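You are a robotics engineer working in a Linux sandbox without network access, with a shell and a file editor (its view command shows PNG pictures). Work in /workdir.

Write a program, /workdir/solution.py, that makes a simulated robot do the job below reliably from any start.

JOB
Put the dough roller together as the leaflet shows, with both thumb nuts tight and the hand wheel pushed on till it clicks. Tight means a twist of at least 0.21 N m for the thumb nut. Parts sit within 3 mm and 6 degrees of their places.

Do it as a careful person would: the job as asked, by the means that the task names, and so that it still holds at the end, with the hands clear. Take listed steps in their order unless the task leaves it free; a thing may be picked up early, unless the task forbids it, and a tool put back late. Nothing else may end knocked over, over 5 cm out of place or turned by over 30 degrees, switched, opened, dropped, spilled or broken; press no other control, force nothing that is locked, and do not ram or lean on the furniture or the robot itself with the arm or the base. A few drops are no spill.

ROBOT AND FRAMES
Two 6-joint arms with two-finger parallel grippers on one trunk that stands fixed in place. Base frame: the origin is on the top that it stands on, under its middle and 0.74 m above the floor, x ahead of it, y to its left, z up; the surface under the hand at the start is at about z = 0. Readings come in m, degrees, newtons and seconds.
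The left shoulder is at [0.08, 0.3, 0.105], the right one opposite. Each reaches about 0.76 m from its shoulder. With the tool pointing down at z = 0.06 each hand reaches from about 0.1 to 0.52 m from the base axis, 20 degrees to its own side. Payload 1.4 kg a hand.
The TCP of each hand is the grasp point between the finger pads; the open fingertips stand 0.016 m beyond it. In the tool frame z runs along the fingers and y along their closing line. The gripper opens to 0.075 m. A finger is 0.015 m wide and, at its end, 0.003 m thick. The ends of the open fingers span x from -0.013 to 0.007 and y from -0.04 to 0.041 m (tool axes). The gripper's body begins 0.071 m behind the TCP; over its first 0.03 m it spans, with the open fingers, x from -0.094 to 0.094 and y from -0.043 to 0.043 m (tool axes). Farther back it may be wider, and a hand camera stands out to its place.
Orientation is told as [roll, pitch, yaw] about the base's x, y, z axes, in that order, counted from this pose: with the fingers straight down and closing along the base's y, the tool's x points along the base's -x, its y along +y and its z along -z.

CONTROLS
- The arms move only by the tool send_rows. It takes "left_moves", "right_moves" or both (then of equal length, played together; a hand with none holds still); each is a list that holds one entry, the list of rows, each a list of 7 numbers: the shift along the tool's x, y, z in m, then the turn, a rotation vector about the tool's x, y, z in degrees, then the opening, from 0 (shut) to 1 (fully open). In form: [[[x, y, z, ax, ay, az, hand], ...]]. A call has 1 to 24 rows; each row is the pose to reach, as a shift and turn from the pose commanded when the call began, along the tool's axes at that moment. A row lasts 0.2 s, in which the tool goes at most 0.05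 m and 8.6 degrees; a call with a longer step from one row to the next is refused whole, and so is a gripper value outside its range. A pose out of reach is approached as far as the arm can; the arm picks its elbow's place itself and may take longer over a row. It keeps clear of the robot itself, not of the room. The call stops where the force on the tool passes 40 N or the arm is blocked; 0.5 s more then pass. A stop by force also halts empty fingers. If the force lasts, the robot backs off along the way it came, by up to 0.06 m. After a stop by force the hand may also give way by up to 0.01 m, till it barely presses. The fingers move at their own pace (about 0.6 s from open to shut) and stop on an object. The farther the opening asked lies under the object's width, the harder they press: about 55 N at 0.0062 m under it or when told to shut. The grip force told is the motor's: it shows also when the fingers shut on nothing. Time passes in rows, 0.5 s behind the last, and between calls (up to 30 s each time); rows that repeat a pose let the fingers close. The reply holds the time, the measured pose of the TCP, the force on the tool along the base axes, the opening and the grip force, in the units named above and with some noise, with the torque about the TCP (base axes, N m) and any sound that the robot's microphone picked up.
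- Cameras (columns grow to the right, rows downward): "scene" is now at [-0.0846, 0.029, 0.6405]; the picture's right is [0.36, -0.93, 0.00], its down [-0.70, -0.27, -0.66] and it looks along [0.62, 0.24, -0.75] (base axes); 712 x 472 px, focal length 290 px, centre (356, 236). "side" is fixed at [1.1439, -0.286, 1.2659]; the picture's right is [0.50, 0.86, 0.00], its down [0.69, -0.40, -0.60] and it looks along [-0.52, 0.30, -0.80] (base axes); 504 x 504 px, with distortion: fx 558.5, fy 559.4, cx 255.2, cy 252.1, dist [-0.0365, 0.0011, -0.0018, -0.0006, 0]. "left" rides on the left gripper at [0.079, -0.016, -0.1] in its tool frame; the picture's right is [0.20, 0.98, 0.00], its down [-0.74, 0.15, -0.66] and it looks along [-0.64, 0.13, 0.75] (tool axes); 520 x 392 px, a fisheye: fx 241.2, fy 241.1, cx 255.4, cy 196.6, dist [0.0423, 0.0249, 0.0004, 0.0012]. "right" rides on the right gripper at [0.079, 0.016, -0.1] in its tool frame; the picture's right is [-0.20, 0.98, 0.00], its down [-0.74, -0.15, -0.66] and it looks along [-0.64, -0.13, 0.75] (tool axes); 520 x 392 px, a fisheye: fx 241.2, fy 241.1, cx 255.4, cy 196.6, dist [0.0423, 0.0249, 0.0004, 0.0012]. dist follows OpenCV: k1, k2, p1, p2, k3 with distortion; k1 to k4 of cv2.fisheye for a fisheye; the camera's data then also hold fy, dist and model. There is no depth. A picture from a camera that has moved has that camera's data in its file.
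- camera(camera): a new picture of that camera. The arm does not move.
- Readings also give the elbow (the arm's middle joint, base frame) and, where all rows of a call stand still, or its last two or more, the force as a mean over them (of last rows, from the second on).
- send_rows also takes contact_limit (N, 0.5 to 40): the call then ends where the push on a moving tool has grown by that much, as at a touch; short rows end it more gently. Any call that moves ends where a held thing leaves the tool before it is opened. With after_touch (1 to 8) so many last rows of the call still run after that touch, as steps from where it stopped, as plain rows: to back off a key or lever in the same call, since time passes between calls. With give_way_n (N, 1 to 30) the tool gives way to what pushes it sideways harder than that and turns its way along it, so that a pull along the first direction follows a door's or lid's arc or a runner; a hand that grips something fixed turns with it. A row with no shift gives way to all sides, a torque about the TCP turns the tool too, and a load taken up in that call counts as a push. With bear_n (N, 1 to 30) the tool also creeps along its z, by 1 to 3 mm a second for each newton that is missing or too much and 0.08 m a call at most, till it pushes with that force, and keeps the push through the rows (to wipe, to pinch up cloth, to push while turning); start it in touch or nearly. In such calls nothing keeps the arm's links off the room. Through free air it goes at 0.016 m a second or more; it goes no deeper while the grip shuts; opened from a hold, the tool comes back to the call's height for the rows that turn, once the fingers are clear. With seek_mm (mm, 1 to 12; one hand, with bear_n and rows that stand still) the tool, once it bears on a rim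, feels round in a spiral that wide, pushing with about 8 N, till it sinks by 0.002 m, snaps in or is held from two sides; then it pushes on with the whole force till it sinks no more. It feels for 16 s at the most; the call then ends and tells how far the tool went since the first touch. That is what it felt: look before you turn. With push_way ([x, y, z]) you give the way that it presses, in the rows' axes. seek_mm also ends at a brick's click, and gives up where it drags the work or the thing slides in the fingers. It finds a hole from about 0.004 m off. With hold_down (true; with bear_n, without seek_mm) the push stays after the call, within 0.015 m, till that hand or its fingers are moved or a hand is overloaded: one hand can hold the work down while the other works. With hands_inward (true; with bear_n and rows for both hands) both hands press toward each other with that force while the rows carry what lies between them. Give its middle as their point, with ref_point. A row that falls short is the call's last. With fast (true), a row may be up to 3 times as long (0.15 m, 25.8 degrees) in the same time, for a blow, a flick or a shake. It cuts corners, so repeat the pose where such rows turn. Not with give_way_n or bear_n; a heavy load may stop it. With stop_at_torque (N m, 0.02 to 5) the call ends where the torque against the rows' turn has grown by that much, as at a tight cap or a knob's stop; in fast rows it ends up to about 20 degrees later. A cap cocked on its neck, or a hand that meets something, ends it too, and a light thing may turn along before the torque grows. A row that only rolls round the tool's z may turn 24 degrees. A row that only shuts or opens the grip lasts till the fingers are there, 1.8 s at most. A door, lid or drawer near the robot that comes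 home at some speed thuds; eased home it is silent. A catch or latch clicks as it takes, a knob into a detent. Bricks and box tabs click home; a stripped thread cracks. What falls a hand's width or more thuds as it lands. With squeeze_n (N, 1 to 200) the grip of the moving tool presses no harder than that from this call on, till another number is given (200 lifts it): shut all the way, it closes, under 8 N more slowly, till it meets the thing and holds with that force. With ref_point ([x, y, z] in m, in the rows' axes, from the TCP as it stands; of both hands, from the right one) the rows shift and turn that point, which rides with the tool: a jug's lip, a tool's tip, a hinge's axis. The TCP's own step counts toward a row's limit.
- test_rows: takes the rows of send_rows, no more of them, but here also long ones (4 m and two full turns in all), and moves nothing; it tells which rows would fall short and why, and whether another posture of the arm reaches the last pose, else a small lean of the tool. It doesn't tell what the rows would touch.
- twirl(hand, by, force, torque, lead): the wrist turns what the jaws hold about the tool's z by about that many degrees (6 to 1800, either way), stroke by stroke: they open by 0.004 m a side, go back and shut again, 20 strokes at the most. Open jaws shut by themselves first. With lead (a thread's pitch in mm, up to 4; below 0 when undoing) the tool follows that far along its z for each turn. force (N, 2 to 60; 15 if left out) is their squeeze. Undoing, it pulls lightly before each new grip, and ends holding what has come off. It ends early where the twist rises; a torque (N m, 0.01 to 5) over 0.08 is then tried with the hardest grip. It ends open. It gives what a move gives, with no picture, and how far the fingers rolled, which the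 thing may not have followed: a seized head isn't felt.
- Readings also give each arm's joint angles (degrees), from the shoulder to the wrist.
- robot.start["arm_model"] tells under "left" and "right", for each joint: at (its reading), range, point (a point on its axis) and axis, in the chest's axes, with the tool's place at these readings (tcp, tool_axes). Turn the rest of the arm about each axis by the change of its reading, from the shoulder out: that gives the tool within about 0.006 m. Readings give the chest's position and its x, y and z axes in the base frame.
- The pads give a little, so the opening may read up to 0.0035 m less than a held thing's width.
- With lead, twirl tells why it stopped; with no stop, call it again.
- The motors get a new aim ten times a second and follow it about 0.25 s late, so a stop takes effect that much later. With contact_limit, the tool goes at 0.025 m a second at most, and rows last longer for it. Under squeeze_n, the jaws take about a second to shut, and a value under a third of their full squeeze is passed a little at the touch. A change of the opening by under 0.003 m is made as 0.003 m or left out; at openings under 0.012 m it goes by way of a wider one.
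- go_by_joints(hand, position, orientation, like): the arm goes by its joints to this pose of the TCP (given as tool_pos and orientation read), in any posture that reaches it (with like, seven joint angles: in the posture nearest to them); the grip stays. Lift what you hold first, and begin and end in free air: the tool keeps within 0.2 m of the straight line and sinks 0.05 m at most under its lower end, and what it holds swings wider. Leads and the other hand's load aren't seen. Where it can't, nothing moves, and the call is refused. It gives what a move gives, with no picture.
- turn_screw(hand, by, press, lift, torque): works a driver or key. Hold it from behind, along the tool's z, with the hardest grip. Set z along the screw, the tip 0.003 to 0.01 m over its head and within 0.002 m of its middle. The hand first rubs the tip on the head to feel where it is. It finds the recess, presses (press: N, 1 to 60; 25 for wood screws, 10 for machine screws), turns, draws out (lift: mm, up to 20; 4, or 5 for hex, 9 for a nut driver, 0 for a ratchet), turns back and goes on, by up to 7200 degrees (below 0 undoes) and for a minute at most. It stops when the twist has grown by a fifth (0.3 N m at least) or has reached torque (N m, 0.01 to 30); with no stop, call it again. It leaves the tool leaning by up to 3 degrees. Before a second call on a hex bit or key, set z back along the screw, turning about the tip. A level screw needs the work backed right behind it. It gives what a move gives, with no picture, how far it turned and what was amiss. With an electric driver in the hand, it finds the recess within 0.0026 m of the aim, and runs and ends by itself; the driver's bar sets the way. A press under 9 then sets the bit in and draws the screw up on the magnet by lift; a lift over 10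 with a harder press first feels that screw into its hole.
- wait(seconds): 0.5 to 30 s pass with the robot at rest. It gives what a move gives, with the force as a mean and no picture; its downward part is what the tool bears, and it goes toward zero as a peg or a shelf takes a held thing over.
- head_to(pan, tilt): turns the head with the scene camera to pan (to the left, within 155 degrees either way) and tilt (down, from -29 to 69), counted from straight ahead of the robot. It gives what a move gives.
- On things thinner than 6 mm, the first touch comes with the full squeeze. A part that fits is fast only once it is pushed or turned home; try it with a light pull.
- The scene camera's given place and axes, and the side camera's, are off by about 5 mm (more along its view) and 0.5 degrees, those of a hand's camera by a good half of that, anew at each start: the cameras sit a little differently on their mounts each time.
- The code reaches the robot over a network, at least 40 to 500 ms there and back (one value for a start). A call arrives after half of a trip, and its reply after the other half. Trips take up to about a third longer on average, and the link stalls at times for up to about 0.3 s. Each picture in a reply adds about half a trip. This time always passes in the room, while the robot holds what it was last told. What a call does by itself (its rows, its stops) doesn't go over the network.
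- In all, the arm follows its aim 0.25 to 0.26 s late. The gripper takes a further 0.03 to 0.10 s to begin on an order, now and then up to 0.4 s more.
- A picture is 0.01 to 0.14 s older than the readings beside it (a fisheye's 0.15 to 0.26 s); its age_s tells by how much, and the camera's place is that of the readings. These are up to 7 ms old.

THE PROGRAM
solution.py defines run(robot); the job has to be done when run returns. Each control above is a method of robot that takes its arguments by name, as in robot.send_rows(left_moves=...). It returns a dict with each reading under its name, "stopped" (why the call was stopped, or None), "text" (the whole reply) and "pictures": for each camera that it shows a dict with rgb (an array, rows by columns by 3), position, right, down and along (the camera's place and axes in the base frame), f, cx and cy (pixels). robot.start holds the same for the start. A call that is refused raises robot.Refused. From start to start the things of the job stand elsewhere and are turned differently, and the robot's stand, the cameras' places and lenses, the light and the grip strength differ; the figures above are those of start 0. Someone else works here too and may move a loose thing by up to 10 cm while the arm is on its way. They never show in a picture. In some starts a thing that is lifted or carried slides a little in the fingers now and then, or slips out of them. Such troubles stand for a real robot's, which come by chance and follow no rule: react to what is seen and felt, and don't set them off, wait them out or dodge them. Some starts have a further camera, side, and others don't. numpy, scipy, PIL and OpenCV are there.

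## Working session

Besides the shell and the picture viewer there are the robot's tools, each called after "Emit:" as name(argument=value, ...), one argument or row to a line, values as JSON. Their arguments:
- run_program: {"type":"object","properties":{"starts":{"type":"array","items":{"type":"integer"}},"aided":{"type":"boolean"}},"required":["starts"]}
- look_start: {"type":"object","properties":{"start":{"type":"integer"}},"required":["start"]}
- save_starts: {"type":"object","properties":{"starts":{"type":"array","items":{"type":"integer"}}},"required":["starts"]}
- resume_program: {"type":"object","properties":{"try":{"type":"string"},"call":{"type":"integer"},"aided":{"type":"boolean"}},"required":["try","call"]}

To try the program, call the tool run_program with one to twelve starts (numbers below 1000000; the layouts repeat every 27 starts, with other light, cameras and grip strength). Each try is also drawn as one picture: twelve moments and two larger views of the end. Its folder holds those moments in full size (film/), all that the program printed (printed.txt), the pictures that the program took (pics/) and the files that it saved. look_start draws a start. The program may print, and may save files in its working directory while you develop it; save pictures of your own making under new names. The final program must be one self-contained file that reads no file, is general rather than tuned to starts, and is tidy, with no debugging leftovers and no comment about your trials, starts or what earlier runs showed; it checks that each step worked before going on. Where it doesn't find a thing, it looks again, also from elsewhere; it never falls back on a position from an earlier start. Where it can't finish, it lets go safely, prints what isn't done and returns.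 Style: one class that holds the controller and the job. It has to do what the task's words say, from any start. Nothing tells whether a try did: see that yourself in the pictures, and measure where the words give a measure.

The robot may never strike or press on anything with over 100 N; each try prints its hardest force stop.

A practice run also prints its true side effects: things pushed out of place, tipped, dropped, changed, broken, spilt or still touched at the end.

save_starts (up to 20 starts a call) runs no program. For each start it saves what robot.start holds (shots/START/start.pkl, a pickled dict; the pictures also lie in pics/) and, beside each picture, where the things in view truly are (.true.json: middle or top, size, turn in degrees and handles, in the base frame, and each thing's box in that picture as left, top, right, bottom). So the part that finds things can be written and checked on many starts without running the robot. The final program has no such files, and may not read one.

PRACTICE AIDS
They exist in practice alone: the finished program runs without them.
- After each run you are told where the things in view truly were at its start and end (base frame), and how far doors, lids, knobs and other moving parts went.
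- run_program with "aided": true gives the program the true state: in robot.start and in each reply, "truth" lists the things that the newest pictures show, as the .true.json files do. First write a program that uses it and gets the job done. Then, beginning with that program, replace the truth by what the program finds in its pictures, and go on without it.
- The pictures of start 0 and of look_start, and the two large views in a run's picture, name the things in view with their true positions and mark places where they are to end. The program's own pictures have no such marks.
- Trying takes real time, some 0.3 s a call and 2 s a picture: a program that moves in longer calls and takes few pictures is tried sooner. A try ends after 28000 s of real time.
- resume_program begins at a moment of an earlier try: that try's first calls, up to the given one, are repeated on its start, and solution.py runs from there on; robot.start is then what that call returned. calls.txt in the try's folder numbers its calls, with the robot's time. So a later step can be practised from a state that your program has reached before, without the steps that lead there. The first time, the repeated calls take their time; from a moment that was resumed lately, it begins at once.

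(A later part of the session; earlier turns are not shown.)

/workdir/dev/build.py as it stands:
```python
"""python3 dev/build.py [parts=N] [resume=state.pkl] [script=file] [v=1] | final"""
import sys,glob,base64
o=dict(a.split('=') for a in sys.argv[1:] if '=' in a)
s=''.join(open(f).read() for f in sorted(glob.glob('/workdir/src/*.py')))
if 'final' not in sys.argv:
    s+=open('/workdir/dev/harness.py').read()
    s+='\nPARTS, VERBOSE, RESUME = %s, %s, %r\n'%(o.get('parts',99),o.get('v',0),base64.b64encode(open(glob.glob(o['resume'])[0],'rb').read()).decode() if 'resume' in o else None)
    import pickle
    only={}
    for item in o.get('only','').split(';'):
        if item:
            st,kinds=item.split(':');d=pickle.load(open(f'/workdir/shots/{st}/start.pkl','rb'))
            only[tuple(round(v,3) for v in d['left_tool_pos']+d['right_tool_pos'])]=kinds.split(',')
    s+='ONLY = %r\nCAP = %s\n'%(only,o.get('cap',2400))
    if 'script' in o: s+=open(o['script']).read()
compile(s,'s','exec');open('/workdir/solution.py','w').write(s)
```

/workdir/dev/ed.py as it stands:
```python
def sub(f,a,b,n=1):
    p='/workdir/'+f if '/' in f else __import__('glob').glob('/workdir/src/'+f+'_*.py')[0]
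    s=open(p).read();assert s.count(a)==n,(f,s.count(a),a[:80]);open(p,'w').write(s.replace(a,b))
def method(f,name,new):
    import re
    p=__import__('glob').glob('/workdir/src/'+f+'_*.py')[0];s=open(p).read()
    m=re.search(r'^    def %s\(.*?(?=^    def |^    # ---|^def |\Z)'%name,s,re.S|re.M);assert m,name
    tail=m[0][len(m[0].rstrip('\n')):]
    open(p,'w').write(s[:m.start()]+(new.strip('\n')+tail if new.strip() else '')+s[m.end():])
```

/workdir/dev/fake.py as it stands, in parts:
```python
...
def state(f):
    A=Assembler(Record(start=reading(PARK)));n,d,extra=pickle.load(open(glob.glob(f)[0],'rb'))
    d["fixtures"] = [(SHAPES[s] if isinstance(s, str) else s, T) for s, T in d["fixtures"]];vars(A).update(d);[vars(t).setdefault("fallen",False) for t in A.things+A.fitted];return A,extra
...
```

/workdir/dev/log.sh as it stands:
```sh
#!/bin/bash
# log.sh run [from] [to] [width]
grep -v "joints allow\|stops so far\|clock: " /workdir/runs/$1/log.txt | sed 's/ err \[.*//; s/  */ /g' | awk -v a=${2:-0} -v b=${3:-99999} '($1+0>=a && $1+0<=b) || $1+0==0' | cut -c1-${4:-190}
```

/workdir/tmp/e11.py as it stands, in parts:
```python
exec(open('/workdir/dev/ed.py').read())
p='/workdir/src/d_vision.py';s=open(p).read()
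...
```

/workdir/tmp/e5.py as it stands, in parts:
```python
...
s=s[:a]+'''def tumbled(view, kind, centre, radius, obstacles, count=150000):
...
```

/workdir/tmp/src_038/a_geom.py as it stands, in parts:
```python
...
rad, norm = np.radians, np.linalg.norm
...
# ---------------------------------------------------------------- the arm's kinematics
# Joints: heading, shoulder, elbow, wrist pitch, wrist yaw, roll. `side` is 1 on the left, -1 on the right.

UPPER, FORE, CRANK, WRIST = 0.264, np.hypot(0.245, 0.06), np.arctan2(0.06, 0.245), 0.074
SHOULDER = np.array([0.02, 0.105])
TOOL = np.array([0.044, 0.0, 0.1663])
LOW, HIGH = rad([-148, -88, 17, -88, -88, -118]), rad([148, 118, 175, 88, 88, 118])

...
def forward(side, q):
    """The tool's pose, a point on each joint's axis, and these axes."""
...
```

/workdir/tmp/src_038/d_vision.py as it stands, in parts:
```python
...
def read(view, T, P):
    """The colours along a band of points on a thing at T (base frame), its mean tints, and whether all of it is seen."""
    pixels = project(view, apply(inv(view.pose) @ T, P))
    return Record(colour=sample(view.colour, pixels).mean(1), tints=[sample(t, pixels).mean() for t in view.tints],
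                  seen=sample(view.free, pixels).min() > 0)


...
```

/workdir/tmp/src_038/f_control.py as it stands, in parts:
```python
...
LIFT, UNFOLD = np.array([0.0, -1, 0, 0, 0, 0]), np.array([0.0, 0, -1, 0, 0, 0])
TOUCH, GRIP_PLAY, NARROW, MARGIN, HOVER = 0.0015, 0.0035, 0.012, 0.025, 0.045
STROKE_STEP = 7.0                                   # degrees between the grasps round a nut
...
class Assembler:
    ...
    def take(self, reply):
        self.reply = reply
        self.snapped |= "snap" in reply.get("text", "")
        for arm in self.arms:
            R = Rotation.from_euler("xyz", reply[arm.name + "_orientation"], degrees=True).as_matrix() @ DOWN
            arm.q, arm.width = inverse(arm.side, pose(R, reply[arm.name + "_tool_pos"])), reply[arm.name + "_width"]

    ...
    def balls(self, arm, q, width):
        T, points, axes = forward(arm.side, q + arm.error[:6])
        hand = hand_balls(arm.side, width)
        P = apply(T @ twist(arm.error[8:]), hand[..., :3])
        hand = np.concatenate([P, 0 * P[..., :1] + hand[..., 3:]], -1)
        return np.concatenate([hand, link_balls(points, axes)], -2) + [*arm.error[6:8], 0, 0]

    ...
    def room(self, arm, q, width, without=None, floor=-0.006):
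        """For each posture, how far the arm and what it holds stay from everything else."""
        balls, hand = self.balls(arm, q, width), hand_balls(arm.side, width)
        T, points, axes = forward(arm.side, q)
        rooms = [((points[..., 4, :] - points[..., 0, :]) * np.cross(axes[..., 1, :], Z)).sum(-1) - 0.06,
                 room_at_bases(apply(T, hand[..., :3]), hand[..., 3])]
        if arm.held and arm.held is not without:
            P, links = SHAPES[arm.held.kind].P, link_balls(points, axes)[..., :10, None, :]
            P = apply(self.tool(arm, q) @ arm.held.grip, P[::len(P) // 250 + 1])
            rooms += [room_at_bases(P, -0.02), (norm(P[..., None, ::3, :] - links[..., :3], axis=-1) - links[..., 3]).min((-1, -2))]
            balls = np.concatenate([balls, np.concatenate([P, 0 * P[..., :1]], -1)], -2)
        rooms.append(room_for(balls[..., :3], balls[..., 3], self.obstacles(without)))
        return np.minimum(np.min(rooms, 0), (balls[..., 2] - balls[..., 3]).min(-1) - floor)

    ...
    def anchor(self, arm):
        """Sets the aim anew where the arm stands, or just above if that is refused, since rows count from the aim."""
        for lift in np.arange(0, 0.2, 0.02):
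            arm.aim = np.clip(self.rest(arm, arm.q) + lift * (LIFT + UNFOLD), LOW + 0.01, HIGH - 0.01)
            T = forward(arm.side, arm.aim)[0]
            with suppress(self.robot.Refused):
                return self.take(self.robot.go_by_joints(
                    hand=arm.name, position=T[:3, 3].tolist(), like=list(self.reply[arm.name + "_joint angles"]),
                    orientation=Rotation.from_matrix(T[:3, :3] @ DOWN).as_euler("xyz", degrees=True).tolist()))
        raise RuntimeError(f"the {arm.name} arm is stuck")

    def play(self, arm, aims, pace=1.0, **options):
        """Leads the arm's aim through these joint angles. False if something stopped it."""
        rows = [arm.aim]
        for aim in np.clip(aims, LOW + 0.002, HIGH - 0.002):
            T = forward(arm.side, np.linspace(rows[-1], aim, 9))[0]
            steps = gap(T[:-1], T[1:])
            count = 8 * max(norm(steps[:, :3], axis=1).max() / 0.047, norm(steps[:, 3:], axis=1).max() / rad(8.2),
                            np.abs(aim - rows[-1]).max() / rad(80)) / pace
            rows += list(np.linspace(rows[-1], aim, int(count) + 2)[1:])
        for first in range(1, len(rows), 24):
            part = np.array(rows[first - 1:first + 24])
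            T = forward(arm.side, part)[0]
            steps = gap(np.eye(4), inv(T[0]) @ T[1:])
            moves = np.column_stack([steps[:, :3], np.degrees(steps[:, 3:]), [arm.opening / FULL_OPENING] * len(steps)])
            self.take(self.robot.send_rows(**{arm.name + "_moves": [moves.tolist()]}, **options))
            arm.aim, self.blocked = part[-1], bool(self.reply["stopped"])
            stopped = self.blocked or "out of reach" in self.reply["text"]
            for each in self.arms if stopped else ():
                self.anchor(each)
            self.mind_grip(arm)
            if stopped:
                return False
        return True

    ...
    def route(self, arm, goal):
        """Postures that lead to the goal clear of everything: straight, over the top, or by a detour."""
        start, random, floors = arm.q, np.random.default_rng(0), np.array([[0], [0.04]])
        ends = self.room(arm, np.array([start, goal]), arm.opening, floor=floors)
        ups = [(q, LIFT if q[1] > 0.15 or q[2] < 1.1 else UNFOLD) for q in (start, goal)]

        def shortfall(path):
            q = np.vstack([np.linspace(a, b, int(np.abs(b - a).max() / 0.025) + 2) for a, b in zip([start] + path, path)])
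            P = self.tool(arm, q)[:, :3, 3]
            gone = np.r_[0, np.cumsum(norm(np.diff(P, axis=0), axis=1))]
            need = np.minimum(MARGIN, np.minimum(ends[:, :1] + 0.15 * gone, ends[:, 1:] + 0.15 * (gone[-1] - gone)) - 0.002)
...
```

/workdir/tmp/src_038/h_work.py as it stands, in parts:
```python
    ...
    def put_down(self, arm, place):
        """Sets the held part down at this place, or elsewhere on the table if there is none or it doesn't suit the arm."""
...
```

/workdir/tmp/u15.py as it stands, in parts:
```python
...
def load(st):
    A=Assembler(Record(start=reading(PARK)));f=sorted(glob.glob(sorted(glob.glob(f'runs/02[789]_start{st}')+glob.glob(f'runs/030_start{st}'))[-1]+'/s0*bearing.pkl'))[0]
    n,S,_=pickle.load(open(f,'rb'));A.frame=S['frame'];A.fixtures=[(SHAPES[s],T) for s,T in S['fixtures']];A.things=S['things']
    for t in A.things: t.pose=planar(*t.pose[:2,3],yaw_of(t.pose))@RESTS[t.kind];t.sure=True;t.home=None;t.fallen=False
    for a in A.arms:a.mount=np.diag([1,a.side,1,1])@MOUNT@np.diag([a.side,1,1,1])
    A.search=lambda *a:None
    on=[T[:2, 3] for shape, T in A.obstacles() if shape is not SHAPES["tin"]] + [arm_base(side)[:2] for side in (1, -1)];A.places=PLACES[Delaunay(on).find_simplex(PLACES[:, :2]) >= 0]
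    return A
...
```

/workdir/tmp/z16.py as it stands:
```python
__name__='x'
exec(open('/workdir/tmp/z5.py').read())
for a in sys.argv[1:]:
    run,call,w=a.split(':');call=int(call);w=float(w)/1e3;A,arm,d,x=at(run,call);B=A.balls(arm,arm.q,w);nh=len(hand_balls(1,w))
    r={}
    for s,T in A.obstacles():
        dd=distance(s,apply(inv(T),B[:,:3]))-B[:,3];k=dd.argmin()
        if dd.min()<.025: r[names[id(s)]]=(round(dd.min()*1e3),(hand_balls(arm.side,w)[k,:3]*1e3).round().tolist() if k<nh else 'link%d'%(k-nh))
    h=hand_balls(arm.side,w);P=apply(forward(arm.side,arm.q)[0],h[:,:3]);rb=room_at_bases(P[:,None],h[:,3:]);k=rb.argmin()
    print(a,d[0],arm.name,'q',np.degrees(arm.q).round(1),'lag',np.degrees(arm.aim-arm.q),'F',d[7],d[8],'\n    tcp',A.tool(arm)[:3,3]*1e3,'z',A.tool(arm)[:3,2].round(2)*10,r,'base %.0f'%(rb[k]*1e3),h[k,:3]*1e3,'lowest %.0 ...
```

View /workdir/tmp/m.png

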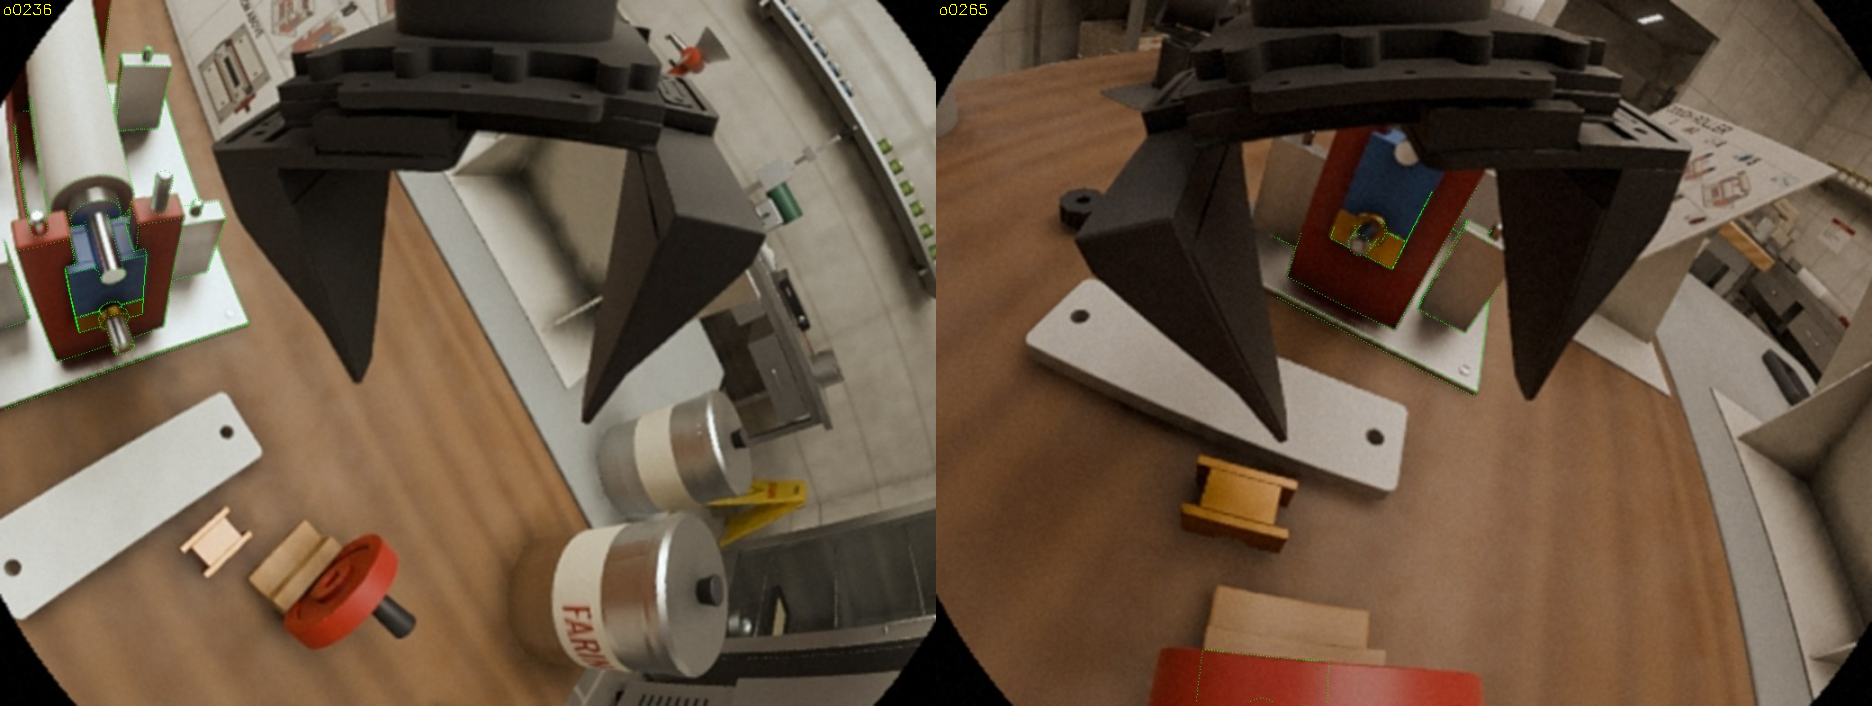

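```bash
cd /workdir; ls runs/038_start113 | grep -v "^o0" | head -20; sed -n 178,186p runs/038_start113/calls.txt | cut -c1-330; python3 - <<'E'
import pickle,glob
f=sorted(glob.glob('/workdir/shots/*/start.pkl'))[0];s=pickle.load(open(f,'rb'))
m=s['arm_model']['right'];print([ (j['at'],j['range']) for j in m['joints']] if 'joints' in m else m)
E
dev/log.sh 038_start108 755 790 200 | grep -v "sight left built\|held q"; cat dev/drops.py
```

```text
calls.txt
data.pkl
film
film.png
log.txt
pics
printed.txt
s0016_bearing.pkl
s0032_put.pkl
s0048_bearing.pkl
s0057_put.pkl
s0257_end.pkl
solution.py
178 315.9 s go_by_joints
179 317.0 s go_by_joints
180 319.4 s send_rows
181 326.1 s send_rows
182 326.9 s go_by_joints
183 328.1 s go_by_joints
184 329.3 s send_rows
185 330.1 s go_by_joints
186 331.2 s go_by_joints
{'at': [0.51, 25.64, 0.0, 73.97, 81.02, 89.09, 0.97], 'range': [[-148.0, 173.0], [-88.0, 118.0], [0.0, 0.0], [2.0, 175.0], [-88.0, 88.0], [2.0, 178.0], [-118.0, 118.0]], 'point': [[0.06, -0.3, -0.0409], [0.08, -0.2998, 0.0], [0.08, -0.2998, 0.0], [0.1942, -0.2988, 0.238], [0.4458, -0.2965, 0.2563], [0.4845, -0.2962, 0.1818], [0.4446, -0.296, 0.147]], 'axis': [[0.0, 0.0, 1.0], [-0.0089, 1.0, 0.0], [0.0, 0.0, 0.0], [-0.0089, 1.0, 0.0], [-0.0089, 1.0, 0.0], [-0.9999, -0.0089, 0.0111], [-0.0113, 0.0158, -0.9998]], 'slides': [False, False, False, False, False, False, False], 'tcp': [0.3991, -0.2936, 0.0165], 'tool_axes': [[-0.9999, 0.008, 0.0114], [0.0081, 0.9998, 0.0157], [-0.0113, 0.0158, -0.9998]]}
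 0 sight left frame q 0.77 n 1656 [ 0.19 0.32 0.95 0.04 -0.01 -0.05]
 755 let_down True at [-0.21 0.25 0.58 0.08 2.77 -0.11] F [-3. -1. -0.] w 53.6
 755 let_go
 759 put True
 760 inspect plate q [0.77 0.64 0.63] n 283 [-1.45 -0.88 -2.29 0.74 -0.11 -0.06]
 760 check True
 760 ===== plate [-67.9 0. 77.8] clock 1502.2 real 3171
 760 chose merit -5.1 reach -2.6 in 1.4 s
 760 shove [615.68 11.42]
 760 pulled False
 760 pick left plate at [615.68 11.42 0. ] yaw 8 merit -5.13 z [ 0. -0.77 -0.64] up [0. 0. 1.] stop (array([0.2 , 0.14]), array([0., 0., 1.]))
 760 route left 2 to [-14. 63. 32. 54. -37. 42.]
 763 sight left plate q 0.71 n 217 [-11.99 -4.08 0.83 -0.25 -0.28 0.55]
 763 confirm True plate True [603.69 7.34 0.83] up [ 0. -0.01 1. ]
 765 trim True [ 2.35 -2.54 7.78 -0.27 -1.28 -0.49] -> [ 0.8 -0.06 4.65 0.63 -0.7 0.1 ]
 767 trim True [ 3.76 -1.65 0.74 -0.13 -1.13 -0.26] -> [ 0.01 -1.51 -0.96 -0.02 -0.05 -0.02]
 769 picked True F [-6. 1. -4.] w 53.4
 769 put_down
 769 route left 3 to [ 4. -17. 144. 64. -49. 99.]
 774 STOPPED send_rows stopped in row 7 (left hand): the force on the tool passed its limit at 46 N (the readings are from after the stop); the commanded pose is now the measured one
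 776 let_go
 779 chose merit -0.4 reach -0.0 in 0.7 s
 779 pick left plate at [199.3 141.09 0. ] yaw 0 merit -0.42 z [ 0. 0. -1.] up [0. 0. 1.] stop None
 779 route left 2 to [-52. 0. 118. 65. 1. 39.]
 781 sight left plate q 0.92 n 267 [ 1.32 -11.75 -0.5 -0.14 0.09 3.85]
 781 confirm True plate True [200.62 129.34 -0.5 ] up [-0. -0. 1.]
 782 trim False [-1.44 0.56 4.89 -0.08 -0.3 0.11] -> [-1.44 0.56 4.89 -0.08 -0.3 0.11]
 785 trim True [ 1.66 -2.75 1.44 -0.84 -0.69 -0.43] -> [ 0.43 -0.17 0.79 0.04 -0.6 0.02]
 787 picked True F [ 0. 0. -0.] w 53.6
 787 put_in
 787 route left 3 to [ -1. -1. 106. 76. 2. -93.]
exec(open('/workdir/dev/fake.py').read())
import re
def view_at(A,run,call,pics=None,data=None):
    pics=pics or shots_of(run);data=data or pickle.load(open(f'/workdir/runs/{run}/data.pkl','rb'))
    p=picture(pics[call])
    for arm in A.arms:
        rows=[d for d in data if d[0]<=call and d[1]==arm.side]
        if rows: arm.q=rows[-1][5]
        arm.width=.075;arm.held=None
    if 'scene' in pics[call]: return None,A.scene_view(p)
    arm=A.arms['right' in pics[call]]
    return arm,A.hand_view(arm,p)
def cases(pattern='03[2-9]_start*'):
    "run, call of the loss, kind, place, calls of the hunt's pictures"
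    out=[]
    for f in sorted(glob.glob(f'/workdir/runs/{pattern}/log.txt')):
        run=f.split('/')[-2];L=open(f).read().splitlines()
        for i,l in enumerate(L):
            m=re.match(r'\s*(\d+)\s+LOST (.*) w 0.0 at \[(.*)\]',l)
            if m:
                j=next((j for j in range(i,min(i+60,len(L))) if ' HUNT ' in L[j]),None)
                if j is None: continue
                k=next(k for k in range(j+1,len(L)) if re.search('chose|search|END|=====|confirm|dev stop',L[k]))
                a,b=int(L[j].split()[0]),int(L[k].split()[0])
                out.append((run,int(m[1]),m[2],np.array(m[3].split(),float)/1e3,[c for c in shots_of(run) if a<c<=b][:3]))
    return out
def state_before(run,call,kind,place):
    fs=[f for f in sorted(glob.glob(f'/workdir/runs/{run}/s[0-9]*.pkl')) if int(f.split('/')[-1][1:5])<=call]
    A,_=state(fs[-1]);held=[a.held for a in A.arms if a.held]
    t=held[0] if held else min((t for t in A.things if t.kind in family_of(kind)),key=lambda t:norm(t.pose[:2,3]-place[:2]))
    A.lose(t);t.pose=pose(t.pose[:3,:3],place)
    for a in A.arms: a.held=None
    for f in A.fitted: A.built=joined(A.built,SHAPES[f.kind],(inv(A.frame)@f.pose)[:3,3])
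    return A,t
```

```bash
cd /workdir; python3 tmp/z16.py 038_start108:{771,773,776,777}:54; python3 - <<'E'
import pickle,numpy as np
np.set_printoptions(precision=1,suppress=True,linewidth=200)
for d in pickle.load(open('/workdir/runs/038_start108/data.pkl','rb')):
    if 769<=d[0]<=779: print(d[0],d[2],np.degrees(d[5]),np.degrees(d[6]-d[5]),d[7],d[8])
E
dev/log.sh 038_start108 769 776 200|tail -n +2; ls runs/038_start108/o077*
```

```text
038_start108:771:54 771 left q [  4.3 -16.4 143.9  63.5 -48.6  99. ] lag [ 0.1 -0.8 -0.7  0.4 -1.  -0.2] F [0.7, 1.3, -3.8] [0.11, -0.07, -0.05] 
    tcp [199.2 219.5  43.7] z [-0.1 -7.6 -6.4] {} base 40 [ -5. -39. -60.] lowest 28
038_start108:773:54 773 left q [  9.   -9.9 148.1  59.4 -53.3 105.9] lag [ 0.6  0.3  0.5 -1.  -2.   1.4] F [-0.3, -4.6, 7.3] [1.91, 0.0, -0.05] 
    tcp [196.8 219.9  20.6] z [ 0.1 -8.2 -5.7] {'frame': (21, 'link20')} base 36 [ -5. -39. -60.] lowest -9
038_start108:776:54 776 left q [  8.9  -9.2 147.5  59.9 -53.3 105.3] lag [ 0.1 -0.  -0.1 -0.3 -1.2  0.5] F [-0.6, -2.5, 1.7] [1.1, -0.08, -0.05] 
    tcp [197.2 219.9  21.2] z [ 0.  -8.2 -5.7] {'frame': (20, 'link20')} base 37 [ -5. -39. -60.] lowest -8
038_start108:777:54 777 left q [  9.   -9.2 147.5  59.9 -53.3 105.4] lag [ 0.1 -0.1 -0.  -0.5 -0.4  0.3] F [-0.6, -2.3, 3.0] [0.99, 0.01, -0.04] 
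    tcp [197.3 220.   21.1] z [ 0.  -8.2 -5.7] {'frame': (20, 'link20')} base 37 [ -5. -39. -60.] lowest -8
769 plate [-14.5  55.6  47.6  45.7 -36.6  40.1] [-0.1 -1.4 -0.1 -1.7 -0.5 -0. ] [-5.8, 1.0, -4.3] [0.06, 0.0, -0.03]
771 plate [  4.3 -16.4 143.9  63.5 -48.6  99. ] [ 0.1 -0.8 -0.7  0.4 -1.  -0.2] [0.7, 1.3, -3.8] [0.11, -0.07, -0.05]
773 plate [  9.   -9.9 148.1  59.4 -53.3 105.9] [ 0.6  0.3  0.5 -1.  -2.   1.4] [-0.3, -4.6, 7.3] [1.91, 0.0, -0.05]
776 plate [  8.9  -9.2 147.5  59.9 -53.3 105.3] [ 0.1 -0.  -0.1 -0.3 -1.2  0.5] [-0.6, -2.5, 1.7] [1.1, -0.08, -0.05]
777 None [  9.   -9.2 147.5  59.9 -53.3 105.4] [ 0.1 -0.1 -0.  -0.5 -0.4  0.3] [-0.6, -2.3, 3.0] [0.99, 0.01, -0.04]
778 None [  8.8  -9.1 147.5  60.  -53.3 105.5] [ 0.2 -0.2  0.  -0.6 -0.4  0.2] [0.4, -0.2, 1.0] [0.75, -0.16, 0.01]
779 None [  8.9 -15.4 138.9  74.1 -53.3 105.5] [ 0.   0.3  0.3 -0.5 -0.4  0.2] [-0.5, -1.7, 1.4] [0.07, 0.09, 0.03]
 769 picked True F [-6. 1. -4.] w 53.4
 769 put_down
 769 route left 3 to [ 4. -17. 144. 64. -49. 99.]
 772 held q 0.58 n 105 [-0.14 0.55 -2.47 1.01 6.47 0.57]
 774 STOPPED send_rows stopped in row 7 (left hand): the force on the tool passed its limit at 46 N (the readings are from after the stop); the commanded pose is now the measured one
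 776 let_go
runs/038_start108/o0772.jpg
```

View /workdir/runs/038_start108/o0772.jpg

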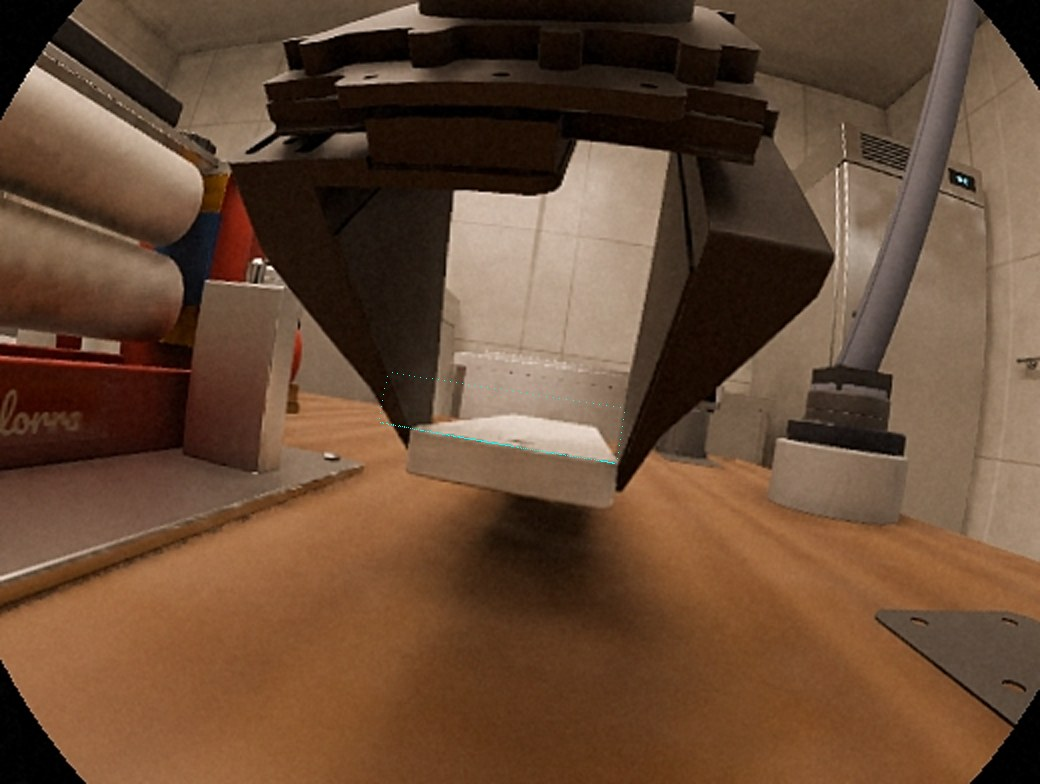

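```bash
cd /workdir; cat dev/fake.py | cut -c1-200; cat tmp/u15.py | cut -c1-240; cat > tmp/z17.py <<'E'
exec(open('/workdir/dev/drops.py').read())
A,x=state('runs/038_start113/s0048_bearing.pkl');arm=A.arms[0]
for g in ([100,20,62,80,0,0],[-58,-9,126,51,-5,19]):
    t=time.time();r=A.route(arm,rad(g));print(len(r),time.time()-t);arm.q=rad(g)
print(A.room(arm,rad([[100,20,62,80,0,0]]),.075,floor=np.array([[0],[.04]])))
E
python3 tmp/z17.py
```

```text
exec(open('/workdir/dev/lib.py').read())
def reading(qs):
    d={'stopped':None}
    for (n,side),q in zip((('left',1),('right',-1)),qs):
        T=forward(side,q)[0];d[n+'_tool_pos']=T[:3,3];d[n+'_orientation']=Rotation.from_matrix(T[:3,:3]@DOWN).as_euler('xyz',degrees=True);d[n+'_width']=.075
    return d
PARK=[rad([135,10,75,70,0,0]),rad([-60,-10,85,70,0,0])]
def world(st):
    A=Assembler(Record(start=reading(PARK)));ps=[picture(f) for f in scenes(st)[-3:]]
    f=A.find_frame(ps[0]);vs=[A.scene_view(p) for p in ps];l=A.find_leaflet(vs[0])
    for v in (vs[1],vs[0],vs[2]): A.survey(v)
    return A,vs,f,l
def campose(p): return pose(rot(rotvec(np.array([p['right'],p['down'],p['along']]).T)),p['position'])
def replay010():
    d=pickle.load(open('/workdir/shots/0/start.pkl','rb'));A=Assembler(Record(start=d));A.find_frame(d['pictures']['scene'])
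    for arm in A.arms:
        arm.told=inv(forward(arm.side,arm.q)[0])@campose(d['pictures'][arm.name]);arm.mount=find_mount(view_of(d['pictures'][arm.name]),arm.side,.075)[0]
    return A
def shot(A,path,width):
    p=picture(path);arm=A.arms['right' in path];arm.q=inverse(arm.side,campose(p)@inv(arm.told));arm.width=width
    A.robot=Record(camera=lambda camera:{'pictures':{camera:p}});return arm,A.look(arm)
def state(f):
    A=Assembler(Record(start=reading(PARK)));n,d,extra=pickle.load(open(glob.glob(f)[0],'rb'))
    d["fixtures"] = [(SHAPES[s] if isinstance(s, str) else s, T) for s, T in d["fixtures"]];vars(A).update(d);[vars(t).setdefault("fallen",False) for t in A.things+A.fitted];return A,extra
def shots_of(run):
    "call number -> picture path"
    calls=[int(l.split()[0]) for l in open(f'/workdir/runs/{run}/calls.txt') if 'camera' in l and l.split()[0].isdigit()]
    pics=sorted((f[:-4] for f in glob.glob(f'/workdir/runs/{run}/pics/*.png') if '/000_' not in f),key=lambda f:int(f.split('/')[-1].split('_')[0]))
    assert len(calls)==len(pics),(len(calls),len(pics))
    return dict(zip(calls,pics))
exec(open('dev/fake.py').read())
def load(st):
    A=Assembler(Record(start=reading(PARK)));f=sorted(glob.glob(sorted(glob.glob(f'runs/02[789]_start{st}')+glob.glob(f'runs/030_start{st}'))[-1]+'/s0*bearing.pkl'))[0]
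    n,S,_=pickle.load(open(f,'rb'));A.frame=S['frame'];A.fixtures=[(SHAPES[s],T) for s,T in S['fixtures']];A.things=S['things']
    for t in A.things: t.pose=planar(*t.pose[:2,3],yaw_of(t.pose))@RESTS[t.kind];t.sure=True;t.home=None;t.fallen=False
    for a in A.arms:a.mount=np.diag([1,a.side,1,1])@MOUNT@np.diag([a.side,1,1,1])
    A.search=lambda *a:None
    on=[T[:2, 3] for shape, T in A.obstacles() if shape is not SHAPES["tin"]] + [arm_base(side)[:2] for side in (1, -1)];A.places=PLACES[Delaunay(on).find_simplex(PLACES[:, :2]) >= 0]
    return A
def desc(p):
    z=p.grasp[:3,2];sk=np.degrees(norm(gap(p.grasp,p.tool)[3:]));y=apply(p.grasp,TIP)[1]*1e3
    return ('k%d'%sk if sk>1 else '')+('y%d'%round(y) if abs(y)>5 else '')
def go(A,arm,T):
    goal=A.posture(arm,T);path=A.route(arm,goal);q=np.vstack([np.linspace(a,b,30) for a,b in zip([arm.q]+path,path)]);r=A.room(arm,q,arm.opening);arm.q=goal
    return '[ROUTE %.0f]'%(r.min()*1e3) if r.min()<min(.008,r[0]-.004,r[-1]-.004) else '*'*(len(path)==5)
def step(A,kind,seat):
    txt=kind[:3]+':'
    for k in range(6):
        things=A.loose(kind)
        if not things: txt+='?';A.fitted.append(Record(kind=kind,pose=A.frame@seat));break
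        p=A.choose(kind,seat);A.untidy=False;arm=p.arm;how=HANDLING[kind];txt+="" if p.thing.kind==kind and p.thing.pose[2,2]>0 else "{%s}"%p.thing.kind
        if kind not in STANDS and p.reach<(-2.5 if kind in ("plate","bridge") else -4.5):
            m,arm2,gp,a,b=max(A.shoves(p.thing),key=lambda w:w[0],default=[-np.inf]*5)
            if m>p.reach-1: p.thing.pose=p.thing.pose@b@inv(a);txt+='W'*(gp>.02);txt+='S%s%.1f(%d,%d)>'%(arm2.name[0],m,*p.thing.pose[:2,3]*1e3);continue
        txt+=p.arm.name[0].upper()+'%.1f'%-p.merit+('T' if p.thing.pose[2,2]<.8 else '')
        if not np.isfinite(p.merit): txt+='!!!(reach%.1f)'%p.reach
        else:
            txt+=desc(p)+('(r%.1f)'%p.reach if p.reach<-2 else '');arm.opening=p.gape
            txt+=go(A,arm,shift(HOVER*Z)@p.thing.pose@p.tool);arm.held=p.thing;p.thing.grip=inv(p.grasp);arm.opening=0
            txt+=go(A,arm,A.tool_at(arm,p.goal,how.above) if p.last else shift(.03*Z)@p.goal@p.grasp);arm.held=None
        if not p.last and np.isfinite(p.merit): p.thing.pose=p.goal;txt+='>';continue
        if kind in STANDS: A.fixtures.append((SHAPES[STANDS[kind]],p.thing.pose))
        A.forget(p.thing);p.thing.pose=A.frame@seat;A.fitted.append(p.thing);break
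    return txt
if __name__=='__main__':
  for st in map(int,sys.argv[1:]):
    A=load(st);t0=time.time();out=[step(A,kind,seat) for kind,seats in STEPS for seat in seats]
    print(st,'%.0fs'%(time.time()-t0),' '.join(out),flush=True)
2 0.6882331371307373
2 1.0050370693206787
[[0.03]
 [0.02]]
```

```bash
cd /workdir; cat > tmp/e1.py <<'E'
exec(open('dev/ed.py').read())
sub('a','''LOW, HIGH = rad([-148, -88, 17, -88, -88, -118])''','''LOW, HIGH = rad([-148, -88, 23, -88, -88, -118])''')
sub('a','''`side` is 1 on the left, -1 on the right.
''','''`side` is 1 on the left, -1 on the right.
# The elbow is kept a little bent: once it has swung through its straight position (CRANK), rows don't bring it back.
''')
sub('f','''0.0015, 0.0035, 0.012, 0.025, 0.045''','''0.0015, 0.0035, 0.012, 0.02, 0.045''')
sub('f','''np.array([[0], [0.04]])''','''np.array([[0], [0.028]])''')
sub('f','''(balls[..., 2] - balls[..., 3]).min(-1) - floor)''','''(balls[..., 2] - 1.25 * balls[..., 3]).min(-1) - floor)''')
sub('f','''            T = forward(arm.side, arm.aim)[0]
            with suppress(self.robot.Refused):
                return self.take(self.robot.go_by_joints(
                    hand=arm.name, position=T[:3, 3].tolist(), like=list(self.reply[arm.name + "_joint angles"]),
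''','''            T, like = forward(arm.side, arm.aim)[0], np.array(self.reply[arm.name + "_joint angles"])
            like[[1, 3, 4]] = np.degrees(arm.aim[1:4])
            with suppress(self.robot.Refused):
                return self.take(self.robot.go_by_joints(
                    hand=arm.name, position=T[:3, 3].tolist(), like=like.tolist(),
''')
sub('f','''            stopped = self.blocked or "out of reach" in self.reply["text"]
''','''            stopped = self.blocked or "out of reach" in self.reply["text"] or rad(self.reply[arm.name + "_joint angles"][3]) < CRANK
''')
E
python3 tmp/e1.py; cat > dev/s_flip.py <<'E'
def script(A, extra):
    arm=A.arms[1]
    print(A.reply['right_joint angles'],np.degrees(arm.q))
    for a in A.arms: A.anchor(a)
    print(A.reply['right_joint angles'],np.degrees(arm.q),A.reply['clock'])
    A.put_down(arm,arm.held.home)
    print(A.reply['right_joint angles'],np.degrees(arm.q))
E
python3 dev/build.py cap=4200 resume='runs/038_start113/s0057*' script=dev/s_flip.py
```

```text
(no output)
```

Emit:
resume_program(
  try="038_start113",
  call=183,
)

```text
start 113: the program ran to its end; ended at 364 s after 26 calls; force stops 0; side effects: dr low bush1 is still touched; picture: runs/039_start113/film.png
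truly, at the start (base frame, m): 
truly, at the end (base frame, m): 
[30.1, 54.3, 0.0, 3.2, 84.3, 113.0, 30.1] [ 30.11  44.04  24.13  73.64 -22.93  30.15]
[30.0, 53.6, 0.0, 2.1, 83.6, 112.9, 30.1] [ 30.01  42.2   25.36  71.65 -22.96  30.1 ] 330.0
  78 STOPPED send_rows stopped in row 14 (right hand): the arm was blocked; the commanded pose is now the measured one
  81 STOPPED send_rows stopped in row 12 (right hand): the arm was blocked; the commanded pose is now the measured one
Traceback (most recent call last):
  File "solution.py", line 2264, in run
    script(A, extra)
    ~~~~~~^^^^^^^^^^
  File "solution.py", line 2292, in script
    A.put_down(arm,arm.held.home)
    ~~~~~~~~~~^^^^^^^^^^^^^^^^^^^
  File "solution.py", line 2101, in g
    out = f(self, *a, **k)
  File "solution.py", line 1664, in put_down
    raise RuntimeError(f"the {thing.kind} couldn't be put down")
RuntimeError: the bearing couldn't be put down
```

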